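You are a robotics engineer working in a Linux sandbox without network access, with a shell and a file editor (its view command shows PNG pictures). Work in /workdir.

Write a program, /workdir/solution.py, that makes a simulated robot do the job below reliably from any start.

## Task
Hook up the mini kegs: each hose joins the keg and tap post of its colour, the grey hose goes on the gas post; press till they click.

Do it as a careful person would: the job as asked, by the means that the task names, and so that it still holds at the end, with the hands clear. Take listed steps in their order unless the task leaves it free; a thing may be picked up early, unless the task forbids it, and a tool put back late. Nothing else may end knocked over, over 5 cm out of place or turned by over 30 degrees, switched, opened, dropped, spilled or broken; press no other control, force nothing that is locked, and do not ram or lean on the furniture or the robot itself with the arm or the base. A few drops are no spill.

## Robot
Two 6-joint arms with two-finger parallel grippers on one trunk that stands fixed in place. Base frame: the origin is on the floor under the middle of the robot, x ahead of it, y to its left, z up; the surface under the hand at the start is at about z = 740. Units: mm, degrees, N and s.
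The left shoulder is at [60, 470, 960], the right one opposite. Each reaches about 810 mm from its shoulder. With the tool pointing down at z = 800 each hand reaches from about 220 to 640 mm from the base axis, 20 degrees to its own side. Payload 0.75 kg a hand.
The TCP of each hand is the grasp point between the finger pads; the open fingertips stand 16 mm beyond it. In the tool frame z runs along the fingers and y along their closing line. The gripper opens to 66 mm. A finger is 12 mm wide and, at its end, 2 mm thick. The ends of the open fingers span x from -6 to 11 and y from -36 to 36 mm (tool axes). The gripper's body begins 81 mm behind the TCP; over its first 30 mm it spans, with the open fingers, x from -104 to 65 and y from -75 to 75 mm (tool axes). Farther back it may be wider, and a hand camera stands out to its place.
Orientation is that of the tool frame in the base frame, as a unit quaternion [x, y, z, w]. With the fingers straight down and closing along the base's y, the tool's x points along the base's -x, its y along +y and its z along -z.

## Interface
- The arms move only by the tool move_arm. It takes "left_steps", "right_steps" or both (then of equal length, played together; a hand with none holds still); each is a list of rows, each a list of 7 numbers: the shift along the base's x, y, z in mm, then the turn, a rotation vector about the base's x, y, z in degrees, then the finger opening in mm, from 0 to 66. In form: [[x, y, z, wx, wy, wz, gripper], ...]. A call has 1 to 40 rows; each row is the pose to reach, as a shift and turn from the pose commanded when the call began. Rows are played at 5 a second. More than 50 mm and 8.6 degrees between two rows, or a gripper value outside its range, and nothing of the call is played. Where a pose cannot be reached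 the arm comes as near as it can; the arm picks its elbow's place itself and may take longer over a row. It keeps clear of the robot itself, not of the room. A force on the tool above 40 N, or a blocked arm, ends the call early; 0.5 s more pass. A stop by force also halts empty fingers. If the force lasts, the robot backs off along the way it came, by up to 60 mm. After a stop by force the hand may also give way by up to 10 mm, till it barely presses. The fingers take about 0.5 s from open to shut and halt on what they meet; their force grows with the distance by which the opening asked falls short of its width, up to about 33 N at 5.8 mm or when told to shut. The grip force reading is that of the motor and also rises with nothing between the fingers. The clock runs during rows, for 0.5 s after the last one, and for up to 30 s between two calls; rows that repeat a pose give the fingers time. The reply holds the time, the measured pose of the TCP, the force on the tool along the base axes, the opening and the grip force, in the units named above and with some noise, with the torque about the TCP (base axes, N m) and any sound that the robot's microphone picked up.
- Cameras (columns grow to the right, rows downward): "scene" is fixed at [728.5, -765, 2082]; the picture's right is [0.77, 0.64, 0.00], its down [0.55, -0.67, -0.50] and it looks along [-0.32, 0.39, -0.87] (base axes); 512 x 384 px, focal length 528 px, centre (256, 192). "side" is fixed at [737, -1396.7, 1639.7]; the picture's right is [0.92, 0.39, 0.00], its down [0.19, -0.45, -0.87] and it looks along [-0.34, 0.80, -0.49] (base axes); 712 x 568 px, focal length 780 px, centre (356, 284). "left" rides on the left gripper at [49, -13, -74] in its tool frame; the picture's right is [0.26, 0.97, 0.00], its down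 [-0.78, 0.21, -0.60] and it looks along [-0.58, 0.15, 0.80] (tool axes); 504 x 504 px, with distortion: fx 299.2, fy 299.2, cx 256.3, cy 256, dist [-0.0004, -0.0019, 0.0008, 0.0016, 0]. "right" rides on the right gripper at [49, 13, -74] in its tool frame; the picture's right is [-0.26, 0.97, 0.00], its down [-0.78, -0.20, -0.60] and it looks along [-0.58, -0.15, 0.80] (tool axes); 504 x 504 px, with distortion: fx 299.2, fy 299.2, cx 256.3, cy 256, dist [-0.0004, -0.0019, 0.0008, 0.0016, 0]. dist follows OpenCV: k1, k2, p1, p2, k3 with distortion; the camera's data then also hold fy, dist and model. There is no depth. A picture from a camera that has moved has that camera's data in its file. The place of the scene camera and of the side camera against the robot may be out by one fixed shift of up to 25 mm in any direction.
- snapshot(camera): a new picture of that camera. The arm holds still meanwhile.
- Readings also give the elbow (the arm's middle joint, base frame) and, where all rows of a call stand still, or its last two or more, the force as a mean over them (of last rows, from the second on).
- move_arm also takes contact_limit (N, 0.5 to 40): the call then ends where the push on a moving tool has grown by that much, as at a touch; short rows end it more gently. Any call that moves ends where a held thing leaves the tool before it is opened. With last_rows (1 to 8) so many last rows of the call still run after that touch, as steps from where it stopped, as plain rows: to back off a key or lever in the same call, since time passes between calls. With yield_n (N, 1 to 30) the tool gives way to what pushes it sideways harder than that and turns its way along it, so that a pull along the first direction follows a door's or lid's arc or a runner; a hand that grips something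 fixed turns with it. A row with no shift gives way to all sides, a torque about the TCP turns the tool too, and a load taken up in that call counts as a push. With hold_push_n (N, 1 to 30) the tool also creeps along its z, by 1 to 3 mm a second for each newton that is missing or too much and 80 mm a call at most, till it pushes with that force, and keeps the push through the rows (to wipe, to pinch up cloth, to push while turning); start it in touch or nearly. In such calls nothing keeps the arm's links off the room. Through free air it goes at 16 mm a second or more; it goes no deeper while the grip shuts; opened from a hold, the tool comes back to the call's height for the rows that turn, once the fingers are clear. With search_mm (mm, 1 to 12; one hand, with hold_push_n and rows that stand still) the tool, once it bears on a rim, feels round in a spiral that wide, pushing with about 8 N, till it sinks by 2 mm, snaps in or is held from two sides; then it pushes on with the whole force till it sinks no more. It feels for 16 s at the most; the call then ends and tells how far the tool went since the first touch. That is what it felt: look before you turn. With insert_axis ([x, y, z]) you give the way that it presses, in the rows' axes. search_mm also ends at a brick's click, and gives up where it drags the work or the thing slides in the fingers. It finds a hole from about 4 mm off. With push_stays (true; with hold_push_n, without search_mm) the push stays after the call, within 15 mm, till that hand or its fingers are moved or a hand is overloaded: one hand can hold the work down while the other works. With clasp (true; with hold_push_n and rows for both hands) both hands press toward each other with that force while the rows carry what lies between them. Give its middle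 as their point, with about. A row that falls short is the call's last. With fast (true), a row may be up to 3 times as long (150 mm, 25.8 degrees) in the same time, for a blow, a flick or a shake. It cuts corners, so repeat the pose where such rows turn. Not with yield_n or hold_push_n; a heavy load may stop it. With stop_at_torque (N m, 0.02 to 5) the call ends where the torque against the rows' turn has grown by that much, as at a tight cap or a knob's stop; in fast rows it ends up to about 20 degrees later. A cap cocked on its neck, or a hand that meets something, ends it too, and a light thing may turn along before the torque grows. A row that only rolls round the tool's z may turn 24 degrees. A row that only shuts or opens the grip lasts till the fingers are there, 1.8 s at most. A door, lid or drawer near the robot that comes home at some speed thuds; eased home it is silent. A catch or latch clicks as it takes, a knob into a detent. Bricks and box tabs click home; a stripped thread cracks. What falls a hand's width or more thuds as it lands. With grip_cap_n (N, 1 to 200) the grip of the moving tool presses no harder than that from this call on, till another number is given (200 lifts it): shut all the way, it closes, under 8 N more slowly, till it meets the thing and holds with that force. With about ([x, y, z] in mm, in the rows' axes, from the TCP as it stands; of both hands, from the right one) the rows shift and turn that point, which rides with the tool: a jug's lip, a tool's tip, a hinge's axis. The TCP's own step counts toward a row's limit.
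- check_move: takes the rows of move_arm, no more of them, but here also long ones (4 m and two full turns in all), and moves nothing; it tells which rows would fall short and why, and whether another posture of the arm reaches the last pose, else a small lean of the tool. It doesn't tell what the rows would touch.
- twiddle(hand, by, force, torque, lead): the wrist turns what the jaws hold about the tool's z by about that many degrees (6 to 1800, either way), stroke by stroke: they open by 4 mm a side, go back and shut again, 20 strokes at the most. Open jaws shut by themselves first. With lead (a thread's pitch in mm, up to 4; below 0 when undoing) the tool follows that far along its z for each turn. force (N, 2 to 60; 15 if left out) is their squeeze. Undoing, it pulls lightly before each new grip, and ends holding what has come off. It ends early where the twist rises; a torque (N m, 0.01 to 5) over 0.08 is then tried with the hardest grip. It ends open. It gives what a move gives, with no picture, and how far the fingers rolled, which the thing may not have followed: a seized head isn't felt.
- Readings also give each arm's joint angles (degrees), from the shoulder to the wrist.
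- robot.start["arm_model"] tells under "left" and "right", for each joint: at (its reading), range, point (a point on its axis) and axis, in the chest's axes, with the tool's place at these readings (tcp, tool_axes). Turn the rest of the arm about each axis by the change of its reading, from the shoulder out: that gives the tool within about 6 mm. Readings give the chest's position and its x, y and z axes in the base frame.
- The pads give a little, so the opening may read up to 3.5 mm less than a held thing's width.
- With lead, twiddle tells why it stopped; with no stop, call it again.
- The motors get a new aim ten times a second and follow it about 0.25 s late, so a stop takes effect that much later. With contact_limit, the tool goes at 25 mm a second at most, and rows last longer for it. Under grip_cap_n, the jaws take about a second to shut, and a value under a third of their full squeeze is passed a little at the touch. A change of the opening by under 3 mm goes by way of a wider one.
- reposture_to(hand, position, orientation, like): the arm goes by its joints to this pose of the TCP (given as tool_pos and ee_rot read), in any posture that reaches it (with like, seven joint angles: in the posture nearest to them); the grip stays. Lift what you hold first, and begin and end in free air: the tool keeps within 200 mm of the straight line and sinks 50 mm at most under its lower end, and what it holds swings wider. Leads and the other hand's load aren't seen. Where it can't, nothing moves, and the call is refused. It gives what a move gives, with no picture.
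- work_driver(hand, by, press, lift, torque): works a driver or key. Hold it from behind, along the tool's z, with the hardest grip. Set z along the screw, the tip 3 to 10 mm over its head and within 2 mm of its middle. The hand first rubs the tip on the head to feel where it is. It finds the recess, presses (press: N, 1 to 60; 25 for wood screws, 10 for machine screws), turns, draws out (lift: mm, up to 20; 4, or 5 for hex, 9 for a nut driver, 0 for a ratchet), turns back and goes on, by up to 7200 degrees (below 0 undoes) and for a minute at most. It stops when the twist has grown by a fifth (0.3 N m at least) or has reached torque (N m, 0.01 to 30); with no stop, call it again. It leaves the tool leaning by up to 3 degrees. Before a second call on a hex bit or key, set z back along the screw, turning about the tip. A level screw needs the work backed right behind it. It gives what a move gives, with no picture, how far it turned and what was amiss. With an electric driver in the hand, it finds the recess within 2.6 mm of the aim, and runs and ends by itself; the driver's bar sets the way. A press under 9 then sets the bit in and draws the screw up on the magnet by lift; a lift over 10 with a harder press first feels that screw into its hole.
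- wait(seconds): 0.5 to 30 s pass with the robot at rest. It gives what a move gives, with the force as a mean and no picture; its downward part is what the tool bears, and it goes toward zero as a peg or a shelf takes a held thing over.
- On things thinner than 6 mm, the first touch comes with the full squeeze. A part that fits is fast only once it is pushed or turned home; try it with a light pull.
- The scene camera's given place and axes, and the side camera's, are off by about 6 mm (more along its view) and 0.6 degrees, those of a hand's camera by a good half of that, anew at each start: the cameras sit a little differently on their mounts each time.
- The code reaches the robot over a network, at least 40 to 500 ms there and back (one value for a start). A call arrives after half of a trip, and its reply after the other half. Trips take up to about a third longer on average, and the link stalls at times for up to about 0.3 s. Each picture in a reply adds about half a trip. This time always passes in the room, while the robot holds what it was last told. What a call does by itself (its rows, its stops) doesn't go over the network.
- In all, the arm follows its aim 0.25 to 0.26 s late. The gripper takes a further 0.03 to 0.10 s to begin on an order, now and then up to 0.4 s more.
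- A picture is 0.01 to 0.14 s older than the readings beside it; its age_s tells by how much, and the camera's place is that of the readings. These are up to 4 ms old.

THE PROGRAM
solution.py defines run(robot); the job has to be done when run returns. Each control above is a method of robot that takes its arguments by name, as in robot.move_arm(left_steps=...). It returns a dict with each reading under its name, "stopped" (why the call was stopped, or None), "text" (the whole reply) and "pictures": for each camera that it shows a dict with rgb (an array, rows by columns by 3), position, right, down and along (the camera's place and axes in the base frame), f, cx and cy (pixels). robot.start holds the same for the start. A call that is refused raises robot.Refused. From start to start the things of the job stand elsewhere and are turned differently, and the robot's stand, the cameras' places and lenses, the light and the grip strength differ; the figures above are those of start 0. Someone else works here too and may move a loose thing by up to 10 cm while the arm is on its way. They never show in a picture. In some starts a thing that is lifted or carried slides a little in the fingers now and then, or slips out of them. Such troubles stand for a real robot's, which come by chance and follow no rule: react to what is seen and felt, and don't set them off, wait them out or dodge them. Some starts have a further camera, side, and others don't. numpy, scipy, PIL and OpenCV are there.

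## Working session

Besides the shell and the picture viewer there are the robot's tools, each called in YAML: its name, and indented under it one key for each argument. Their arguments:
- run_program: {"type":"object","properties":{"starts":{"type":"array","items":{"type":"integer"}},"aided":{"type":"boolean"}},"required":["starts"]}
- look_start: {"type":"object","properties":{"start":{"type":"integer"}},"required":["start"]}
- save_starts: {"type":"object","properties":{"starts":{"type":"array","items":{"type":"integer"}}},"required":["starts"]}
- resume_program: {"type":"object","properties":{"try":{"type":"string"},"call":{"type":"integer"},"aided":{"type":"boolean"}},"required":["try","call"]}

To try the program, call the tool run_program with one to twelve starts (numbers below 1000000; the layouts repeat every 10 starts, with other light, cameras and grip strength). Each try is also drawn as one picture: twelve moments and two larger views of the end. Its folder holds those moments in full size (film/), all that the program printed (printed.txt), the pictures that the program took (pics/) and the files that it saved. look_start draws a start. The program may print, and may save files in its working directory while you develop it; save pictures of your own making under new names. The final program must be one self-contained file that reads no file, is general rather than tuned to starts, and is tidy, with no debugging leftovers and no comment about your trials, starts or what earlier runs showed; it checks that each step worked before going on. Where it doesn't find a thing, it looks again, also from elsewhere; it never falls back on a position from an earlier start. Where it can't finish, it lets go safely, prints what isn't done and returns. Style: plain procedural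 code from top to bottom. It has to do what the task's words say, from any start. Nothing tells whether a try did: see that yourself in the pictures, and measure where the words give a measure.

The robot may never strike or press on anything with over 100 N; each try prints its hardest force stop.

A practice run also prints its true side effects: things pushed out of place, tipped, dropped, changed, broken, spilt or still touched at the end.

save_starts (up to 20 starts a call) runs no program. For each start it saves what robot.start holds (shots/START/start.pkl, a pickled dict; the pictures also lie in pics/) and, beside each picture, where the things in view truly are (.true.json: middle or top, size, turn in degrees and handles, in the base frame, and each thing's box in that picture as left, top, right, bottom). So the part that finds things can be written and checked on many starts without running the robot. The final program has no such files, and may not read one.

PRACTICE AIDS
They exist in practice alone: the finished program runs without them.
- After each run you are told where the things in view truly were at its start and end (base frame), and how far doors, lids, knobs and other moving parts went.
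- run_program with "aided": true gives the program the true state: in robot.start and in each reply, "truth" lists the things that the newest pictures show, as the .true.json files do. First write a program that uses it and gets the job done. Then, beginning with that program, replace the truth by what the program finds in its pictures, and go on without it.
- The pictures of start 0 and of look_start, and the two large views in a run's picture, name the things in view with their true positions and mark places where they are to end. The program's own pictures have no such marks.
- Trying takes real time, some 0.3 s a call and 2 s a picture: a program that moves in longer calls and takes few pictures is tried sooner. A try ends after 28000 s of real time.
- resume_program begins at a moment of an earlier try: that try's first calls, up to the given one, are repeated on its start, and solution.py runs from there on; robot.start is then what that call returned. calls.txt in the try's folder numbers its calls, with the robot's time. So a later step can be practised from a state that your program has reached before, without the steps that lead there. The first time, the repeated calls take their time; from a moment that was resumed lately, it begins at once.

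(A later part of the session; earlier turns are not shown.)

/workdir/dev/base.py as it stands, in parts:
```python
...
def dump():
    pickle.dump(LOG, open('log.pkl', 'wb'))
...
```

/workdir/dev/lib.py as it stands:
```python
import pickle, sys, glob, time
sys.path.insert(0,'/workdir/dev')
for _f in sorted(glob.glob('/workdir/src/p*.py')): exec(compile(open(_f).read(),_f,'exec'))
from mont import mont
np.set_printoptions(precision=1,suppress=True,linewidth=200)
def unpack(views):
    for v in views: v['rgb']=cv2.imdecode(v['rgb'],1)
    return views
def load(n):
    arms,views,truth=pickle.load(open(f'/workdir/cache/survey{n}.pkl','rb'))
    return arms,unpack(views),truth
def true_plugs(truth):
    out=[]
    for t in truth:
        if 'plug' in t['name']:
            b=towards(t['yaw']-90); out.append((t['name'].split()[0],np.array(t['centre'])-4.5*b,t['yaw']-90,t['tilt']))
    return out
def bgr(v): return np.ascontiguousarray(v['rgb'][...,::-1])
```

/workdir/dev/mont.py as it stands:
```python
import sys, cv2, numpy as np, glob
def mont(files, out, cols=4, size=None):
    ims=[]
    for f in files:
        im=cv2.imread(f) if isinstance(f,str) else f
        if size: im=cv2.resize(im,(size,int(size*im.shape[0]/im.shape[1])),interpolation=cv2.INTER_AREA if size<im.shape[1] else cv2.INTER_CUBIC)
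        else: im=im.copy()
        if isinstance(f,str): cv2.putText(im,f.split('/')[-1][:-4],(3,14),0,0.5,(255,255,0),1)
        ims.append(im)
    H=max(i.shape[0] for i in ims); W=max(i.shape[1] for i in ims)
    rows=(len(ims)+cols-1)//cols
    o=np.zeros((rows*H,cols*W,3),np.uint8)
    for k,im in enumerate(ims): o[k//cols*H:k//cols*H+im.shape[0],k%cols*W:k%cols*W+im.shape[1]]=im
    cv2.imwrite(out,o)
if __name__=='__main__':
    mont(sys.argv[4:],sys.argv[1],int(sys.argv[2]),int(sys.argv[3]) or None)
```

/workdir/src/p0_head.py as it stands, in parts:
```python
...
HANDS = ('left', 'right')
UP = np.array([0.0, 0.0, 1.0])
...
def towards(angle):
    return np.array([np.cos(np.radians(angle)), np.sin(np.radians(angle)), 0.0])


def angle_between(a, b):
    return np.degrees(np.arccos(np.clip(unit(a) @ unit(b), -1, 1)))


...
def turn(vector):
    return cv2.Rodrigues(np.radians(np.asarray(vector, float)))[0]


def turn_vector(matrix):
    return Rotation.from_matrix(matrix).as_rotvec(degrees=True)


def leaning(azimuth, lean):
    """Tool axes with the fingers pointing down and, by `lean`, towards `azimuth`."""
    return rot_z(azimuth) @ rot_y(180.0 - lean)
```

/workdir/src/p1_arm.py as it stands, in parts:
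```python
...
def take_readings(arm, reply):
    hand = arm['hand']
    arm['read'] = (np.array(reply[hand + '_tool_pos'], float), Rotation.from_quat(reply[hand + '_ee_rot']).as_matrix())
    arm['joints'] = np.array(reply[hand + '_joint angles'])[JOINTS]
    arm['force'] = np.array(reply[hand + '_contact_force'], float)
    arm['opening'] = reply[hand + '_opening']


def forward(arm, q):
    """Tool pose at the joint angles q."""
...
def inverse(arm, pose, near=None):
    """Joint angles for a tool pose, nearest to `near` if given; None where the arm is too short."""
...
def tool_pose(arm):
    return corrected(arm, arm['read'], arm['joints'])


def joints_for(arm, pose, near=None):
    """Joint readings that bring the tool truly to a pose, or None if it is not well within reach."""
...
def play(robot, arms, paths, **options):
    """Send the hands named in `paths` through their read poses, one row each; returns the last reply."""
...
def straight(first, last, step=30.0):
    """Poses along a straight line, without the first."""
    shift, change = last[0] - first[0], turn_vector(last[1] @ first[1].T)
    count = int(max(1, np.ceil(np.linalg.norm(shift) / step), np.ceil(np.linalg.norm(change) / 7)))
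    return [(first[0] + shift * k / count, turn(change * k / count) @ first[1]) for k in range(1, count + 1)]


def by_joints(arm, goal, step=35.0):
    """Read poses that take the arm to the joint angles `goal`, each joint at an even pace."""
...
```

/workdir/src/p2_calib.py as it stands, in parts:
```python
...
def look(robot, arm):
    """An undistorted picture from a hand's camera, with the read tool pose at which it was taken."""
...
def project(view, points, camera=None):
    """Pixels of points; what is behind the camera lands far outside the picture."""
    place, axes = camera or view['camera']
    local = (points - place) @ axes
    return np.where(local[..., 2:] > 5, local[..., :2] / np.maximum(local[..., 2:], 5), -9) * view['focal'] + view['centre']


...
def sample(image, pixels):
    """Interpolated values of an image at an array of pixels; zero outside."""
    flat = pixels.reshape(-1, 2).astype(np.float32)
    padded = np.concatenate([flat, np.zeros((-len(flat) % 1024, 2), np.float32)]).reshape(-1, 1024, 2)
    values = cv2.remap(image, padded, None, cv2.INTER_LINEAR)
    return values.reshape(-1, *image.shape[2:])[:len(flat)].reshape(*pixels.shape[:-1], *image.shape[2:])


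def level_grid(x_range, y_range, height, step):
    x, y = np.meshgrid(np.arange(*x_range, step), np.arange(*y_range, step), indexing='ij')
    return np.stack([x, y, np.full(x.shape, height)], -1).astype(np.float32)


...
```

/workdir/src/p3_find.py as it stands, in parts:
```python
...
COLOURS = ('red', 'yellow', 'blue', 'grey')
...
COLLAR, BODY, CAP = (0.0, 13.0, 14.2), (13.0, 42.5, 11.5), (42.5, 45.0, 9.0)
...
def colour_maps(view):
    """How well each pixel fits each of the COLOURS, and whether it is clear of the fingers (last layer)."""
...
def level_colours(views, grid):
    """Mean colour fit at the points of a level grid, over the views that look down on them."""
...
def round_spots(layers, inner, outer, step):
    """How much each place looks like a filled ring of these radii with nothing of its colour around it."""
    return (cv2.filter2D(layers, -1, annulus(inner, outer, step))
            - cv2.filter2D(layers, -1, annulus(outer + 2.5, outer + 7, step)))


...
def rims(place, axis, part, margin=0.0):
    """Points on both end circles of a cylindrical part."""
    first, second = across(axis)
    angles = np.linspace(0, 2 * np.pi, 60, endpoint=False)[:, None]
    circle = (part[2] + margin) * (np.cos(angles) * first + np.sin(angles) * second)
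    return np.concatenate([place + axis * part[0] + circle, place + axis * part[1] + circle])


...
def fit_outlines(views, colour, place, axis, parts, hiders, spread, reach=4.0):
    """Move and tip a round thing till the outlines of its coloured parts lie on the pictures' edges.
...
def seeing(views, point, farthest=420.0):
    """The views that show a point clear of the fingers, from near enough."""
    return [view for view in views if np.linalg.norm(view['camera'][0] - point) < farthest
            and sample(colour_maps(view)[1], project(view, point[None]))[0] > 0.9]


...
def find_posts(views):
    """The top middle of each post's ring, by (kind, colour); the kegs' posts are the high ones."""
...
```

View /workdir/start0/pics/000_side.png

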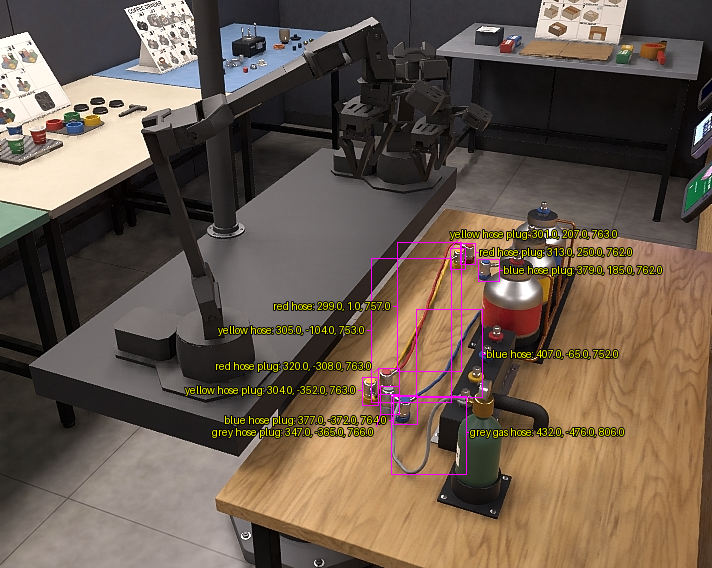

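View /workdir/v/a.png

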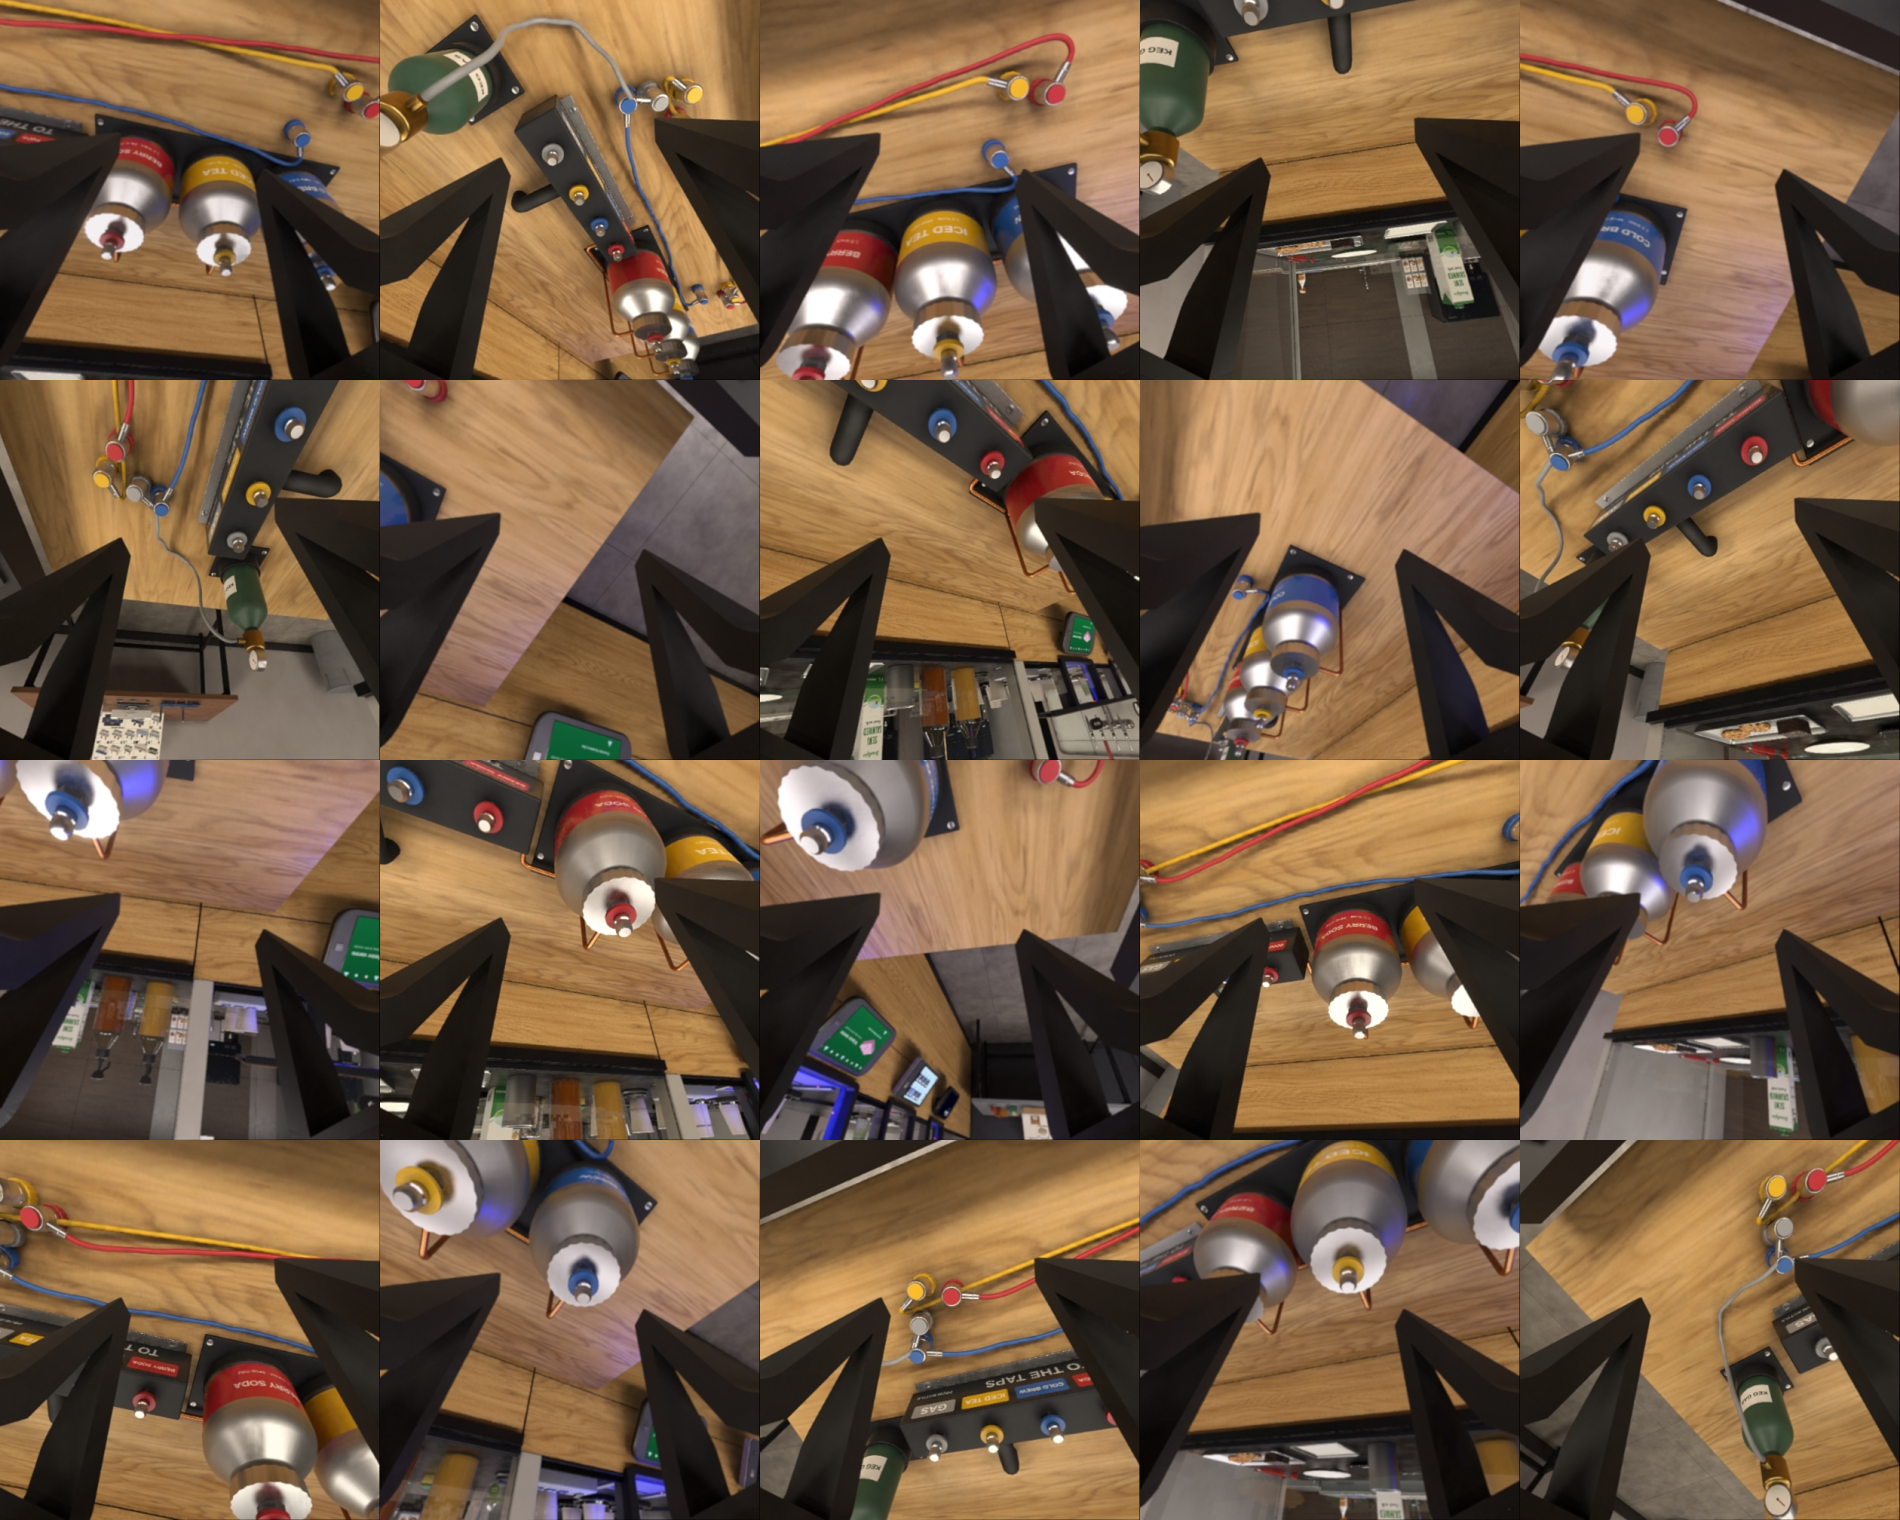

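```bash
cd /workdir; sed -i '/print(kind, colour, place/d' src/p3_find.py; cat > dev/t1.py <<'E'
exec(open('/workdir/dev/lib.py').read())
def plug_hiders(p,a,part):
    return [rims(p,a,BODY,0.7)] if part is COLLAR else []
def find_up(views):
    grid=level_grid((220,520),(-580,580),785.5,2.0)
    spots=round_spots(level_colours(views,grid),-5,9,2.0)
    out=[]
    for i,c in enumerate(COLOURS):
        s=spots[...,i].copy()
        for k in range(3 if c!='grey' else 3):
            b=np.unravel_index(np.argmax(s),s.shape); sc=s[b]
            s[np.linalg.norm(grid-grid[b],axis=-1)<25]=0
            top=grid[b].astype(float)
            p,a,q=fit_outlines(seeing(views,top),c,top-45*UP,UP,[CAP,COLLAR],plug_hiders,(6,6,4,12),4.0)
            out.append((c,sc,p,a,q))
    return out
res={}
for n in range(10):
    arms,views,truth=load(n); t=time.time()
    f=find_up(views); tp=true_plugs(truth)
    print('start',n,round(time.time()-t,1))
    for c,sc,p,a,q in f:
        m=p+22.5*a
        d=min([(np.linalg.norm(m-x[1]),x) for x in tp if x[0]==c],key=lambda z:z[0])
        if d[0]<15: print('  ',c,'%.2f %.2f'%(sc,q),m-d[1][1],'tilt %.0f/%d'%(angle_between(a,UP),d[1][3]))
        elif sc>0.15: print('  ',c,'%.2f %.2f'%(sc,q),'FALSE',m)
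    res[n]=(f,find_posts(views))
pickle.dump(res,open('/workdir/cache/found.pkl','wb'))
E
python3 dev/t1.py
```

```text
start 0 2.8
   red 0.90 0.84 [-3.1 -1.8 -1.3] tilt 2/2
   red 0.87 0.89 [ 2.4 -0.5 -0.4] tilt 0/0
   red 0.41 0.24 FALSE [ 457.9 -194.5  761.4]
   yellow 0.82 0.85 [-4.  -0.8  0.6] tilt 2/2
   yellow 0.78 0.87 [ 1.4 -1.1  1.8] tilt 2/3
   yellow 0.37 0.19 FALSE [438.8 112.4 763.4]
   blue 0.88 0.78 [-4.  -1.5 -0.6] tilt 8/8
   blue 0.86 0.90 [ 0.9 -1.5  0.9] tilt 0/0
   blue 0.36 0.14 FALSE [467.4 170.5 763. ]
   grey 0.86 0.61 [-6.6  1.5 -2.8] tilt 3/12
   grey 0.36 0.23 FALSE [302.5 253.6 764.1]
   grey 0.35 0.32 FALSE [ 517.  -509.4  761.5]
start 1 3.8
   red 0.83 0.92 [-9.9 -0.6  0.6] tilt 0/0
   red 0.81 0.70 [-8.7  2.9 -0.3] tilt 1/0
   red 0.53 0.29 FALSE [497.9 -93.9 766.9]
   yellow 0.83 0.90 [-6.6  2.4  0.3] tilt 1/0
   yellow 0.81 0.90 [-9.8  0.3  0.5] tilt 0/0
   yellow 0.40 0.21 FALSE [ 501.9 -234.2  762.6]
   blue 0.89 0.93 [-9.5  0.1  0.3] tilt 0/0
   blue 0.87 0.88 [-7.4  3.5  0.7] tilt 1/0
   blue 0.43 0.28 FALSE [ 497.9 -165.4  762.3]
   grey 0.74 0.93 [-5.6  2.6 -0.2] tilt 1/0
   grey 0.43 0.32 FALSE [ 497.6 -307.   763.4]
   grey 0.40 0.16 FALSE [ 218.2 -536.2  763.1]
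start 2 2.7
   red 0.88 0.94 [-4.3  0.6 -0.8] tilt 1/0
   red 0.79 0.92 [-4.2  1.6  1.1] tilt 0/0
   red 0.50 0.24 FALSE [501.  -48.6 764.3]
   yellow 0.81 0.91 [-3.6 -0.5  1. ] tilt 0/0
   yellow 0.75 0.86 [-4.4  1.4  0.6] tilt 1/0
   yellow 0.34 0.19 FALSE [490.7 224.7 760.4]
   blue 0.93 0.85 [-2.7 -0.   0.5] tilt 1/0
   blue 0.89 0.87 [-3.5  1.  -0.3] tilt 0/0
   blue 0.45 0.29 FALSE [ 506.4 -118.9  762.4]
   grey 0.75 0.83 [-3.6  0.2  0.6] tilt 2/0
   grey 0.56 0.23 FALSE [218.9 -56.3 762.8]
   grey 0.51 0.15 FALSE [219.1  39.  763.1]
start 3 2.7
   red 0.90 0.94 [ 3.7 -3.9  0.1] tilt 0/0
   red 0.88 0.85 [-1.8 -4.1 -1.1] tilt 2/3
   red 0.52 0.28 FALSE [ 504.3 -154.3  760.5]
   yellow 0.80 0.87 [ 2.3 -4.1  1.2] tilt 1/0
   yellow 0.69 0.81 [-4.9 -1.8  0.5] tilt 1/0
   yellow 0.32 0.24 FALSE [513.2 128.1 762.6]
   blue 0.91 0.90 [ 2.2 -4.2 -0.8] tilt 0/0
   blue 0.83 0.82 [-3.1 -4.2 -0.1] tilt 0/0
   blue 0.49 0.20 FALSE [ 503.3 -226.6  760.5]
   grey 0.71 0.74 [-3.9 -4.9  0.4] tilt 1/0
   grey 0.50 0.22 FALSE [221.5  31.6 762.9]
   grey 0.49 0.34 FALSE [ 501.1 -403.5  762.2]
start 4 2.3
   red 0.90 0.93 [3.1 1.4 1.1] tilt 1/0
   red 0.84 0.97 [ 4.   0.1 -0.6] tilt 0/0
   red 0.42 0.28 FALSE [ 507.1 -249.2  764.2]
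   yellow 0.91 0.94 [2.2 0.8 2.2] tilt 1/0
   yellow 0.76 0.91 [ 2.5 -0.3 -1.3] tilt 0/0
   yellow 0.33 0.20 FALSE [502.4  28.7 761.7]
   blue 0.89 0.86 [3.  1.1 0.7] tilt 0/0
   blue 0.81 0.85 [ 3.  -0.2 -0.9] tilt 1/0
   blue 0.39 0.23 FALSE [503.2 159.4 761.1]
   grey 0.75 0.78 [ 3.4 -0.   0.1] tilt 3/0
   grey 0.37 0.22 FALSE [ 221.2 -267.6  763. ]
   grey 0.36 0.29 FALSE [372.  128.6 761.3]
start 5 2.6
   red 0.90 0.94 [-1.4 -0.6 -0.3] tilt 0/0
   red 0.89 0.96 [-3.9  1.3 -0.5] tilt 1/0
   red 0.58 0.29 FALSE [ 502.2 -191.5  760.1]
   yellow 0.84 0.86 [-1.7 -0.2  1.3] tilt 1/0
   yellow 0.64 0.91 [-4.   2.1  0.2] tilt 1/0
   yellow 0.38 0.30 FALSE [ 500.6 -287.7  765.8]
   blue 0.92 0.90 [-2.2 -0.7  0.7] tilt 1/0
   blue 0.85 0.88 [-4.3  0.6 -0.5] tilt 0/0
   blue 0.47 0.26 FALSE [ 501.2 -219.5  761.1]
   grey 0.79 0.88 [-5.   0.8 -0.4] tilt 1/0
   grey 0.58 0.22 FALSE [219.2  37.8 763. ]
   grey 0.54 0.28 FALSE [219.  -42.4 763.2]
start 6 2.3
   red 0.89 0.96 [-5.6  6.9 -0.1] tilt 0/0
   red 0.89 0.93 [ 3.9  6.8 -0.1] tilt 0/0
   red 0.44 0.19 FALSE [506.6 -40.9 764.6]
   yellow 0.85 0.90 [5.5 6.  0.9] tilt 0/0
   yellow 0.75 0.87 [-3.7  4.6  0.6] tilt 0/0
   yellow 0.39 0.20 FALSE [ 517.2 -225.1  763.4]
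   blue 0.88 0.83 [-3.4  6.  -0. ] tilt 0/0
   blue 0.84 0.81 [ 4.9  7.1 -0.6] tilt 0/0
   blue 0.39 0.23 FALSE [480.7 308.5 761.9]
   grey 0.75 0.79 [ 4.9  5.7 -0.1] tilt 2/3
   grey 0.51 0.19 FALSE [221.3 -31.3 763. ]
   grey 0.45 0.20 FALSE [220.8  39.2 763. ]
start 7 2.7
   red 0.93 0.96 [-6.4 -5.8 -0.7] tilt 0/0
   red 0.89 0.92 [ 0.9 -3.9 -1.3] tilt 0/0
   red 0.52 0.24 FALSE [ 501.7 -156.4  761.5]
   yellow 0.84 0.86 [ 1.1 -3.5  0.4] tilt 1/0
   yellow 0.77 0.85 [-6.4 -7.1  0.8] tilt 1/0
   yellow 0.35 0.24 FALSE [510.9 128.1 762.4]
   blue 0.86 0.90 [-3.1 -6.   0.8] tilt 1/0
   blue 0.81 0.90 [ 4.  -5.3 -0.2] tilt 1/0
   blue 0.40 0.22 FALSE [ 500.7 -269.8  762.1]
   grey 0.72 0.89 [-7.1 -5.1 -0.7] tilt 1/0
   grey 0.62 0.15 FALSE [219.1 -32.9 763. ]
   grey 0.62 0.29 FALSE [219.8 234.1 763. ]
start 8 2.8
   red 0.92 0.88 [6.9 2.3 0. ] tilt 5/5
   red 0.83 0.81 [ 7.8  2.7 -0.2] tilt 1/0
   red 0.62 0.24 FALSE [ 518.5 -189.1  764.2]
   yellow 0.82 0.92 [7.1 2.  0.4] tilt 1/0
   yellow 0.77 0.86 [7.9 2.6 0.6] tilt 1/0
   yellow 0.36 0.24 FALSE [ 519.6 -331.   762.7]
   blue 0.90 0.91 [ 7.7  3.5 -0.1] tilt 1/0
   blue 0.86 0.86 [ 7.1  2.6 -0.6] tilt 1/0
   blue 0.48 0.20 FALSE [ 517.5 -217.6  762.5]
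   grey 0.79 0.81 [8.1 3.6 1.8] tilt 2/0
   grey 0.62 0.43 FALSE [ 516.1 -399.   760.7]
   grey 0.61 0.39 FALSE [ 514.5 -356.8  761.6]
start 9 2.6
   red 0.89 0.93 [-2.7 -0.7 -0.5] tilt 0/0
   red 0.86 0.91 [-2.6  0.2  0.5] tilt 1/0
   red 0.50 0.23 FALSE [505.2 -47.8 762.1]
   yellow 0.85 0.82 [-2.9 -0.   0.8] tilt 1/0
   yellow 0.78 0.82 [-3.4 -0.8  0.3] tilt 1/0
   yellow 0.34 0.17 FALSE [ 506.5 -234.6  762.3]
   blue 0.91 0.88 [-2.3 -1.1  0.4] tilt 0/0
   blue 0.87 0.84 [-3.1 -1.4  0.5] tilt 1/0
   blue 0.34 0.25 FALSE [ 506.4 -162.2  763.9]
   grey 0.78 0.66 [-5.  -2.   1.4] tilt 2/0
   grey 0.56 0.23 FALSE [218.4 -37.3 763.1]
   grey 0.52 0.21 FALSE [218.1  37.2 763.1]
```

```bash
cd /workdir; cat > dev/t2.py <<'E'
exec(open('/workdir/dev/lib.py').read())
res=pickle.load(open('/workdir/cache/found.pkl','rb'))
ims=[]
for n in range(10):
    arms,views,truth=load(n)
    grid=level_grid((180,620),(-600,600),748,1.3)
    stack=[];W=[]
    for v in views:
        px=project(v,grid); c=sample(colour_maps(v)[1],px)
        s=v['camera'][0]-grid; w=c*(s[...,2]/np.linalg.norm(s,axis=-1))**12
        stack.append(sample(bgr(v),px)); W.append(w)
    W=np.array(W); b=W.argmax(0); im=np.take_along_axis(np.array(stack),b[None,...,None],0)[0].copy()
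    im=np.ascontiguousarray(im[::-1,::-1])
    def P(p): return (int((600-p[1])/1.3),int((620-p[0])/1.3))
    col=dict(red=(0,0,255),yellow=(0,255,255),blue=(255,0,0),grey=(200,200,200))
    for c,p,az,t in true_plugs(truth):
        cv2.circle(im,P(p),11,col[c],2); cv2.line(im,P(p),P(p+40*towards(az)),col[c],2)
    for (k,c),p in res[n][1].items(): cv2.circle(im,P(p),6,col[c],-1)
    cv2.putText(im,str(n),(5,25),0,1,(255,255,255),2)
    ims.append(im)
mont(ims,'v/lay.png',2)
E
python3 dev/t2.py
```

```text
(no output)
```

View /workdir/v/lay.png

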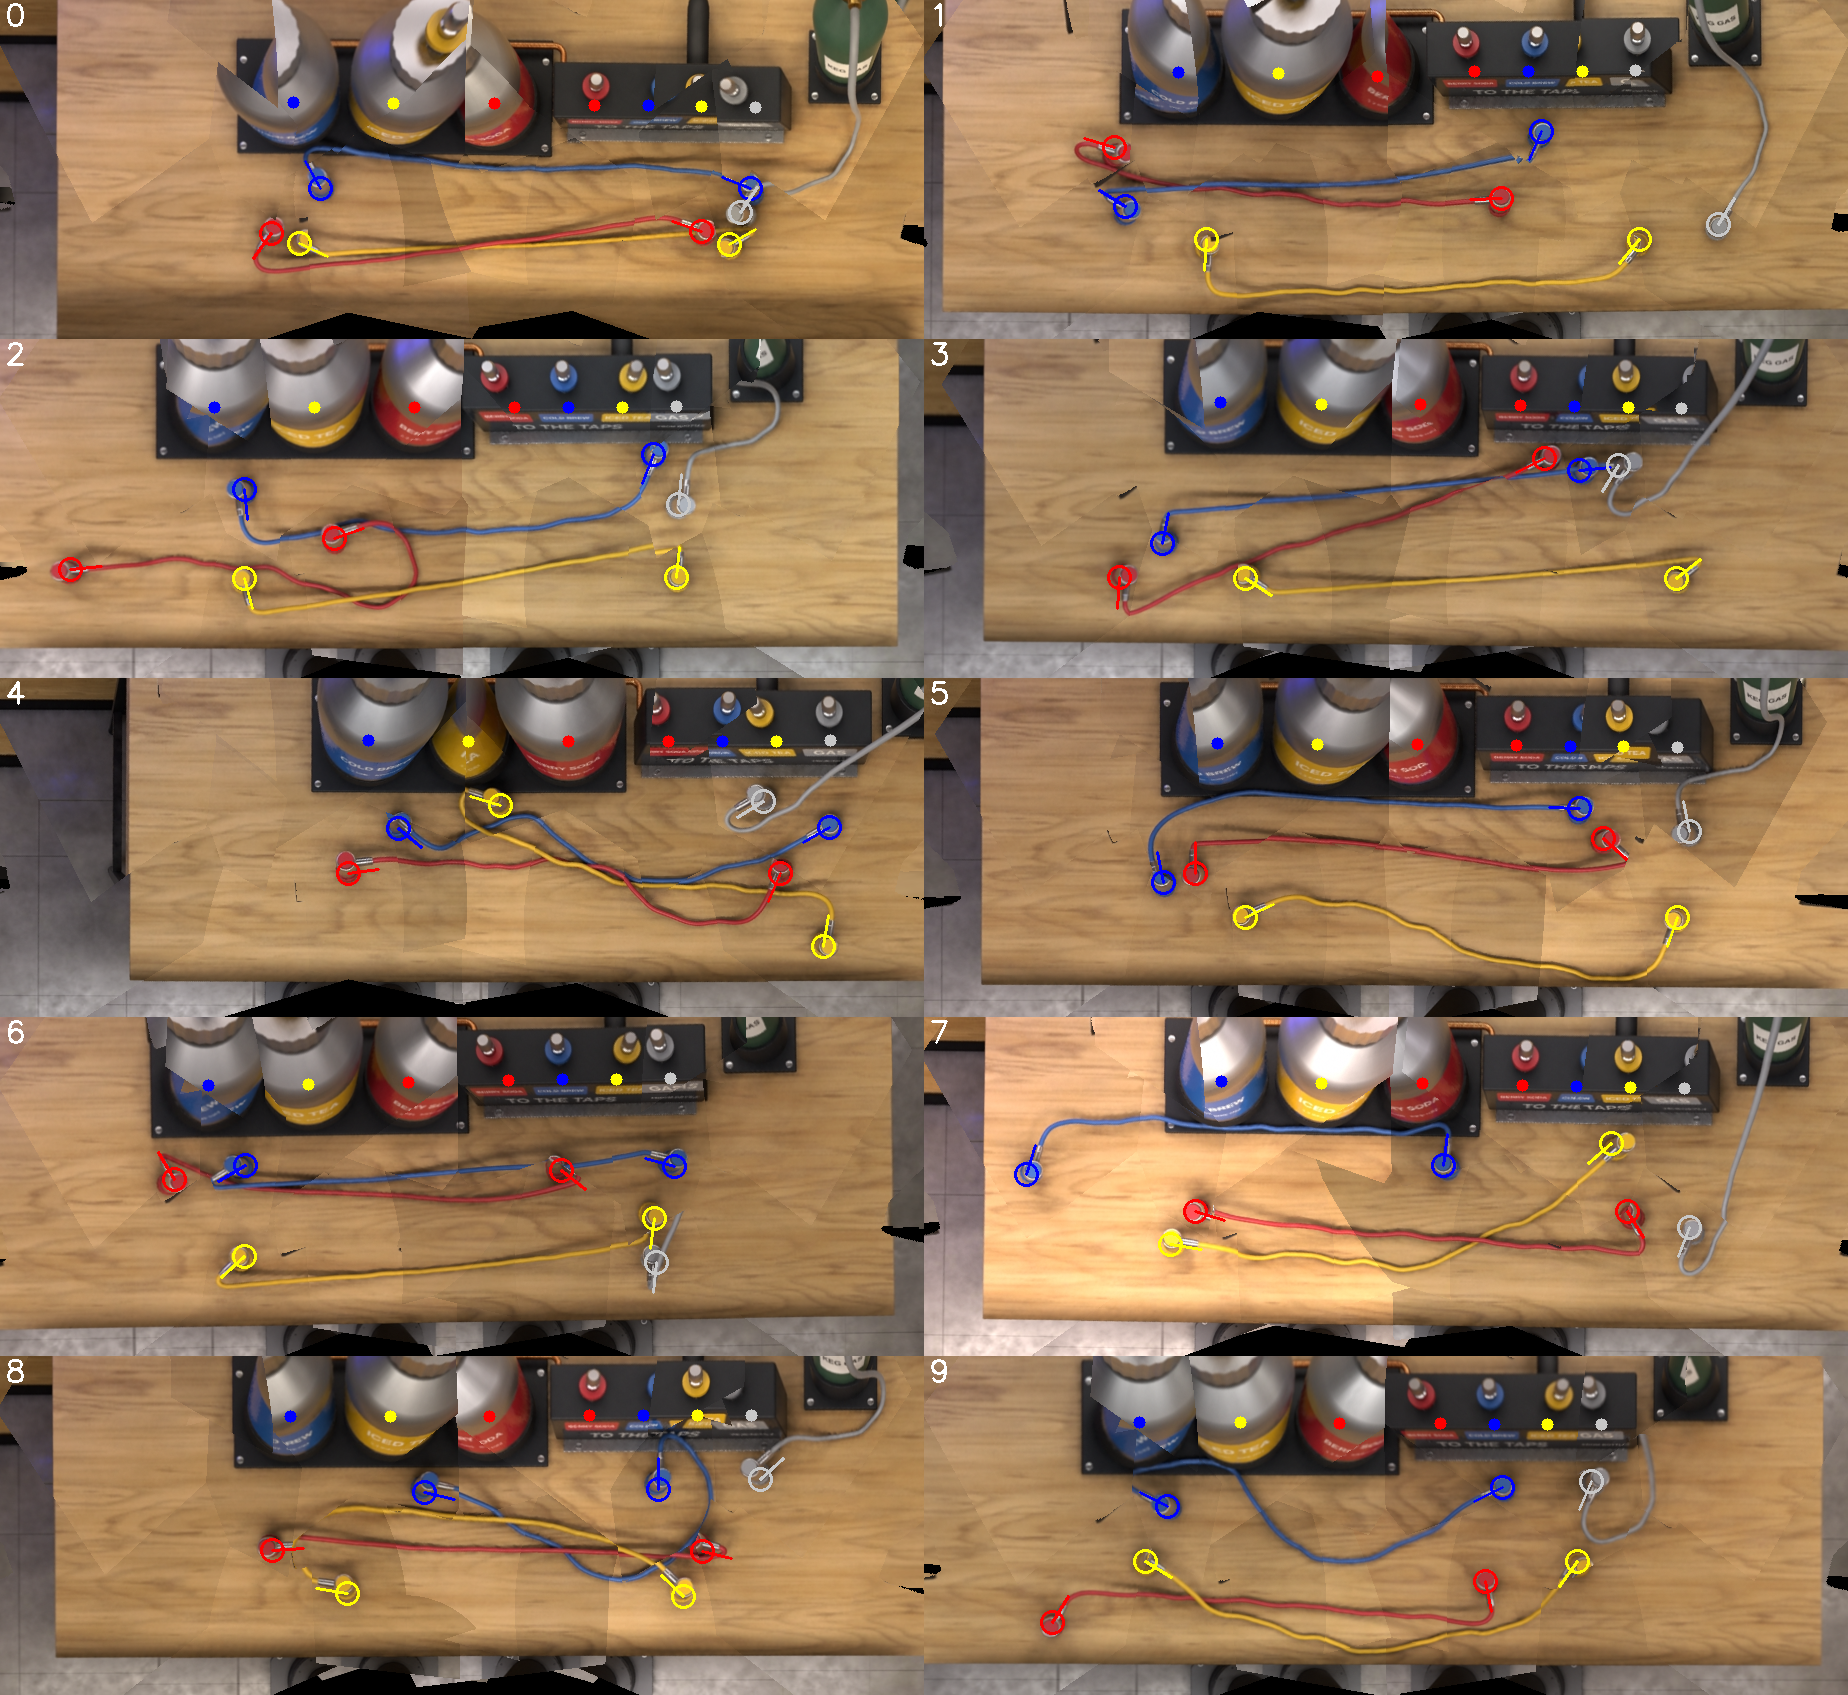

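```bash
cd /workdir; cat > dev/x_common.py <<'E'
import pickle, os, time
np.set_printoptions(precision=1,suppress=True,linewidth=200)
LOG=open('dbg.txt','w')
def log(*a):
    print(*a,file=LOG,flush=True)
def begin(robot):
    n=int(os.getcwd().split('start')[-1].split('_')[0])
    old,_,truth=pickle.load(open(f'/workdir/cache/survey{n}.pkl','rb'))
    arms={}
    for h in HANDS:
        arms[h]=dict(old[h]); take_readings(arms[h],robot.start); arms[h]['command']=arms[h]['read']
    f,posts=pickle.load(open('/workdir/cache/found.pkl','rb'))[n]
    plugs=[]
    for t in truth:
        if 'plug' in t['name']:
            c=t['name'].split()[0]
            _,_,p,a,q=min([x for x in f if x[0]==c],key=lambda x:np.linalg.norm(x[2]+22*x[3]-t['centre']))
            plugs.append(dict(colour=c,place=p,axis=a,barb=t['yaw']-90))
    return arms,posts,plugs
def read_for(arm,pose):
    return forward(arm,joints_for(arm,pose,arm['joints']))
def state(arm,r,tag):
    h=arm['hand']; p,R=tool_pose(arm)
    log(tag,'t%.1f'%r['clock'],'true',p,'cmd-read',arm['command'][0]-arm['read'][0],turn_vector(arm['command'][1]@arm['read'][1].T),'F',arm['force'],'open %.1f grip %.1f'%(arm['opening'],r[h+'_grip_force']),r['stopped'])
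def go(robot,arms,h,pose,joint=False,step=30,**o):
    arm=arms[h]
    path=by_joints(arm,joints_for(arm,pose,arm['joints'])) if joint else straight(arm['command'],read_for(arm,pose),step)
    r=play(robot,arms,{h:path},**o); state(arm,r,'go'); return r
def settle(robot,arms,h,pose,n=4,tol=0.8,gain=1.0):
    arm=arms[h]; goal=read_for(arm,pose)
    for k in range(n):
        d=goal[0]-arm['read'][0]; w=turn_vector(goal[1]@arm['read'][1].T)
        log('  err',d,w,'dq',inverse(arm,arm['command'],arm['joints'])-inverse(arm,arm['read'],arm['joints']))
        if np.linalg.norm(d)<tol and np.linalg.norm(w)<0.5: break
        r=play(robot,arms,{h:[(arm['command'][0]+gain*d,turn(gain*w)@arm['command'][1])]})
    d=goal[0]-arm['read'][0]; log('  end',d)
def grip(robot,arms,h,v,**o):
    arm=arms[h]; arm['grip']=v
    r=play(robot,arms,{h:[arm['command']]*2},**o); state(arm,r,'grip'); return r
VIEWS=[]
def shot(robot,arm):
    v=look(robot,arm); VIEWS.append(v); pickle.dump(VIEWS,open('views.pkl','wb')); return v
def rel(robot,arms,h,d,step=30,**o):
    arm=arms[h]
    r=play(robot,arms,{h:straight(arm['command'],(arm['command'][0]+np.array(d,float),arm['command'][1]),step)},**o); state(arm,r,'rel'); return r
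E
cat > dev/x1.py <<'E'
def run(robot):
    arms,posts,plugs=begin(robot)
    h='right'; arm=arms[h]
    go(robot,arms,'left',(np.array([300,300,1050.]),leaning(0,0)),True)
    pl=min([p for p in plugs if p['colour']=='blue'],key=lambda p:p['place'][1])
    log(pl,posts)
    R=leaning(pl['barb'],0); T=pl['place']+30*UP
    go(robot,arms,h,(T+130*UP,R),True)
    arm['grip']=45
    go(robot,arms,h,(T+45*UP,R)); settle(robot,arms,h,(T+45*UP,R)); shot(robot,arm)
    rel(robot,arms,h,[0,0,-45],15); settle(robot,arms,h,(T,R)); shot(robot,arm)
    r=grip(robot,arms,h,0); log(r['text']); shot(robot,arm)
    rel(robot,arms,h,[0,0,120]); shot(robot,arm)
    P=posts['tap','blue']+(30+20+8)*UP
    go(robot,arms,h,(P+20*UP,R)); go(robot,arms,h,(P,R)); settle(robot,arms,h,(P,R)); shot(robot,arm)
    robot.snapshot(camera='side')
    for k in range(12):
        r=rel(robot,arms,h,[0,0,-5]); log(r['text'].splitlines()[:1],[l for l in r['text'].splitlines() if 'sound' in l or 'click' in l], list(r.keys()) if k==0 else '')
        if r['stopped']: break
    log(r['text'])
    shot(robot,arm)
    grip(robot,arms,h,45)
    rel(robot,arms,h,[0,0,80]); shot(robot,arm)
E
cat src/p0_head.py src/p1_arm.py src/p2_calib.py src/p3_find.py dev/x_common.py dev/x1.py > solution.py
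```

```text
(no output)
```

run_program:
  starts: [5]
  aided: true

```text
start 5: the program ran to its end; ended at 47 s after 42 calls; force stops 0; side effects: none; picture: runs/009_start5/film.png
truly, at the start (base frame, mm): yellow hose middle [280.0, -115.0, 749.0]; yellow hose plug middle [311.0, 178.0, 762.0], turned 25.0 degrees; yellow hose plug middle [304.0, -378.0, 762.0], turned -109.0 degrees; red hose middle [395.0, -34.0, 751.0]; red hose plug middle [371.0, 247.0, 762.0], turned 90.0 degrees; red hose plug middle [408.0, -287.0, 762.0], turned -42.0 degrees; blue hose middle [455.0, 59.0, 753.0]; blue hose plug middle [358.0, 290.0, 762.0], turned 101.0 degrees; blue hose plug middle [450.0, -248.0, 762.0], turned 178.0 degrees; grey gas hose middle [519.0, -472.0, 801.0]; grey hose plug middle [425.0, -394.0, 762.0], turned 100.0 degrees
truly, at the end (base frame, mm): yellow hose middle [280.0, -115.0, 749.0]; yellow hose plug middle [311.0, 178.0, 762.0], turned 25.0 degrees; yellow hose plug middle [304.0, -378.0, 762.0], turned -109.0 degrees; red hose middle [395.0, -34.0, 751.0]; red hose plug middle [371.0, 247.0, 762.0], turned 90.0 degrees; red hose plug middle [408.0, -287.0, 762.0], turned -42.0 degrees; blue hose middle [466.0, 41.0, 774.0]; blue hose plug middle [357.0, 290.0, 762.0], turned 82.0 degrees; blue hose plug middle [535.0, -235.0, 845.0], turned 177.0 degrees; grey gas hose middle [519.0, -472.0, 801.0]; grey hose plug middle [425.0, -394.0, 762.0], turned 100.0 degrees
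```

```bash
cd /workdir/runs/009_start5; cut -c1-420 dbg.txt; ls pics; python3 ../../dev/mont.py /workdir/v/a.png 4 480 pics/*.png
```

```text
go t2.5 true [ 300.3  297.7 1051.1] cmd-read [-0.3  2.2 -1.1] [ 0.2 -0.7  0.2] F [ 6.  -4.8  2.9] open 65.7 grip 0.0 None
{'colour': 'blue', 'place': array([ 445.5, -251.8,  739. ]), 'axis': array([ 0., -0.,  1.]), 'barb': 88.0} {('keg', 'red'): array([533.9, -40.9, 915.7]), ('tap', 'red'): array([ 532.6, -170.4,  818.9]), ('keg', 'yellow'): array([533.4,  88.7, 916.4]), ('tap', 'yellow'): array([ 530.6, -309.8,  820.7]), ('keg', 'blue'): array([534.4, 218.8, 916.3]), ('tap', 'blue'): array([ 531.2, -239.8,  820.8]), ('tap', 'grey'): ar
go t6.7 true [ 443.6 -251.   902.4] cmd-read [ 2.1 -0.5 -3.1] [-0.5 -0.7 -0.1] F [1.  0.7 2.2] open 65.9 grip 0.0 None
go t8.3 true [ 443.3 -251.4  816.7] cmd-read [ 2.4 -0.1 -2.6] [-0.4 -0.9  0. ] F [2.1 0.8 2.9] open 45.0 grip 0.1 None
  err [ 2.4 -0.1 -2.6] [-0.4 -0.9  0. ] dq [ 0.2  0.3  0.1 -1.1 -0.9  0.8]
  err [-0.1  2.  -0.4] [-0.1  0.1  0.2] dq [ 0.4  0.5 -0.2 -1.1 -0.8  0.9]
  err [0.7 0.8 1.3] [ 0.2 -0.  -0.1] dq [ 0.4  0.5 -0.4 -0.9 -0.6  0.8]
  err [0.5 0.6 1.6] [ 0.1 -0.1 -0.1] dq [ 0.4  0.3 -0.5 -0.9 -0.5  0.9]
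  end [-0.  -0.4  1. ]
rel t14.4 true [ 449.1 -249.7  772.4] cmd-read [ 0.4  0.2 -3.2] [-0.7 -1.  -0. ] F [0.4 0.7 2.1] open 45.0 grip 0.1 None
  err [-3.5 -2.1 -3.4] [-0.3  0.2  0.3] dq [ 0.5  0.3  0.4 -1.6 -1.   1.7]
  err [0.6 1.3 1.3] [0.2 0.2 0.2] dq [ 0.5  0.3 -0.  -1.3 -0.6  1.3]
  err [1.8 1.  1.4] [ 0.2 -0.2 -0.4] dq [ 0.5  0.3 -0.4 -1.2 -0.5  1.5]
  err [2.  1.3 0.9] [ 0.2 -0.2 -0.1] dq [ 0.5  0.4 -0.7 -1.1 -0.5  1.5]
  end [ 0.6  0.4 -0. ]
grip t20.6 true [ 445.8 -251.7  769.1] cmd-read [4.4 3.9 0.1] [-0.1 -1.2 -0. ] F [-1.  -0.8  3.8] open 23.2 grip 23.2 None
clock: 20.6
left_tool_pos: [302.6, 303.1, 1050.6]
left_ee_rot: [-0.002, 1.0, 0.01, 0.01]
left_contact_force: [2.5, -1.8, -0.2]
left_mean force: [2.69, -2.33, 0.79]
left_torque: [0.0, 0.08, 0.02]
left_opening: 65.7
left_grip_force: 0.0
left_joint angles: [35.6, -12.4, 0.0, 105.3, -1.6, 86.8, 35.8]
left_elbow: [55.6, 474.7, 1266.7]
right_tool_pos: [448.2, -248.7, 770.7]
right_ee_rot: [-0.705, 0.709, -0.034, -0.002]
right_contact_force: [-1.0, -0.8, 3.8]
right_mean force: [-2.12, -1.47, 2.86]
right_torque: [-0.09, 0.25, 0.02]
right_opening: 23.2
right_grip_force: 23.2
right_joint angles: [31.4, 35.2, 0.0, 96.8, -5.2, 47.4, -54.9]
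right_elbow: [251.1, -356.7, 1170.6]
right joints allow a turn about the tool's z of: [230.0, -120.0]
chest position: [0.2, 0.0, 959.9]
chest axes: [[1.0, 0.0, 0.0001], [0.0, 1.0, 0.0], [-0.0001, 0.0, 1.0]]
rel t22.7 true [ 442.6 -250.7  874. ] cmd-read [ 6.5  5.7 15. ] [ 0.6 -2.3  0.1] F [ 0.5  0.8 -6.1] open 23.2 grip 22.6 None
go t24.6 true [ 524.5 -241.8  894. ] cmd-read [6.6 2.3 5.1] [-0.3 -1.4 -0.2] F [-9.7 -5.2 -1.4] open 23.2 grip 23.3 None
go t25.6 true [ 528.4 -240.6  879.2] cmd-read [ 2.8  1.  -0.2] [-0.3 -1.  -0.1] F [0.4 0.2 2.1] open 23.2 grip 22.3 None
  err [ 2.8  1.  -0.2] [-0.3 -1.  -0.1] dq [ 0.2  0.1 -0.2 -0.7 -0.6  0.6]
  err [0.2 1.  1.1] [-0.2 -0.4 -0.3] dq [ 0.4  0.  -0.2 -1.1 -0.7  1.2]
  err [-0.8  0.7  2.1] [0.1 0.2 0.3] dq [ 0.5 -0.1 -0.4 -1.  -0.3  0.9]
  err [0.6 0.6 0.9] [ 0.4 -0.3  0.2] dq [ 0.5 -0.3 -0.2 -0.8 -0.8  0.6]
  end [0.6 0.5 0.9]
rel t31.8 true [ 532.5 -239.7  877. ] cmd-read [1.7 3.1 0.8] [ 0.  -1.3  0. ] F [2.1 1.4 2.7] open 23.2 grip 23.3 None
['clock: 31.8'] [] ['stopped', 'text', 'clock', 'left_tool_pos', 'left_ee_rot', 'left_contact_force', 'left_torque', 'left_opening', 'left_grip_force', 'left_joint angles', 'left_elbow', 'right_tool_pos', 'right_ee_rot', 'right_contact_force', 'right_torque', 'right_opening', 'right_grip_force', 'right_joint angles', 'right_elbow', "right joints allow a turn about the tool's z of", 'chest position', 'chest axes', 'tr
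rel t32.8 true [ 532.5 -239.3  872.2] cmd-read [1.7 2.6 0.6] [-0.1 -1.  -0.2] F [0.  0.4 2.2] open 23.2 grip 23.4 None
['clock: 32.8'] [] 
rel t33.9 true [ 533.  -239.   867.4] cmd-read [1.2 2.3 0.4] [-0.2 -1.1 -0.2] F [1.3 0.2 0.8] open 23.2 grip 22.8 None
['clock: 33.9'] [] 
rel t35.0 true [ 533.2 -239.3  864. ] cmd-read [ 1.   2.6 -1.1] [-0.1 -1.  -0.2] F [-0.5 -0.9  5.3] open 23.2 grip 22.9 None
['clock: 35.0'] [] 
rel t36.0 true [ 533.2 -238.6  861.4] cmd-read [ 1.   1.8 -3.6] [-0.3 -1.  -0.2] F [-3.1 -1.9  6.5] open 23.3 grip 23.0 None
['clock: 36.0'] [] 
rel t37.0 true [ 533.5 -238.3  858. ] cmd-read [ 0.7  1.4 -5.1] [-0.4 -0.8 -0.3] F [-1.8 -1.6  8.1] open 23.2 grip 23.2 None
['clock: 37.0'] [] 
rel t38.0 true [ 534.  -238.5  856.3] cmd-read [ 0.3  1.5 -8.5] [-0.4 -0.5  0. ] F [ 0.  -0.7 15.3] open 23.3 grip 22.9 None
['clock: 38.0'] [] 
rel t39.0 true [ 534.  -238.4  855.4] cmd-read [  0.3   1.4 -12.5] [-0.5 -0.4  0. ] F [-2.7 -1.7 19.7] open 23.3 grip 23.0 None
['clock: 39.0'] [] 
rel t40.1 true [ 534.3 -238.8  854.5] cmd-read [  0.    1.7 -16.6] [-0.7 -0.3  0. ] F [-8.6 -4.1 23. ] open 23.5 grip 23.0 None
['clock: 40.1'] [] 
rel t41.2 true [ 534.3 -239.3  849.5] cmd-read [  0.    2.2 -16.7] [-0.8 -0.2  0.1] F [-8.9 -4.4 22.8] open 23.5 grip 22.8 None
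['clock: 41.2'] [] 
rel t42.2 true [ 534.4 -239.5  848.7] cmd-read [ -0.1   2.4 -20.9] [-0.8 -0.2  0.1] F [-12.1  -6.5  28.4] open 23.3 grip 22.2 None
['clock: 42.2'] [] 
rel t43.2 true [ 534.6 -239.7  848.5] cmd-read [ -0.3   2.5 -25.6] [-0.7 -0.1  0.1] F [-12.5  -6.8  36.4] open 23.3 grip 23.0 None
['clock: 43.2'] [] 
clock: 43.2
left_tool_pos: [302.7, 303.8, 1051.4]
left_ee_rot: [-0.002, 1.0, 0.009, 0.012]
left_contact_force: [0.9, -1.3, 0.1]
left_torque: [-0.03, 0.01, -0.03]
left_opening: 65.7
left_grip_force: 0.0
left_joint angles: [35.5, -12.6, 0.0, 105.4, -1.6, 86.7, 35.8]
left_elbow: [53.4, 474.3, 1265.4]
right_tool_pos: [537.0, -237.7, 850.7]
right_ee_rot: [-0.693, 0.72, -0.047, 0.006]
right_contact_force: [-12.5, -6.8, 36.4]
right_torque: [-0.02, 1.01, -0.08]
right_opening: 23.3
right_grip_force: 23.0
right_joint angles: [27.8, 40.4, 0.0, 69.1, -5.3, 68.4, -58.2]
right_elbow: [272.8, -360.5, 1150.0]
right joints allow a turn about the tool's z of: [230.0, -110.0]
chest position: [-0.9, 0.1, 959.9]
chest axes: [[1.0, 0.0, 0.0011], [0.0, 1.0, 0.0], [-0.0011, 0.0, 1.0]]
grip t45.2 true [ 543.9 -240.5  849.9] cmd-read [ -9.4   2.9 -27.2] [-1.6  1.9  0.2] F [-8.7 -6.3 24.2] open 44.9 grip 0.0 None
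rel t46.6 true [ 530.  -240.   883.2] cmd-read [ 4.1  3.8 19.7] [ 0.6 -2.7  0.2] F [ 0.8  0.8 -4.5] open 45.2 grip 0.0 None
000_left.json
000_left.png
000_right.json
000_right.png
000_scene.json
000_scene.png
000_side.json
000_side.png
010_right.json
010_right.png
017_right.json
017_right.png
019_right.json
019_right.png
021_right.json
021_right.png
030_right.json
030_right.png
031_side.json
031_side.png
046_right.json
046_right.png
050_right.json
050_right.png
```

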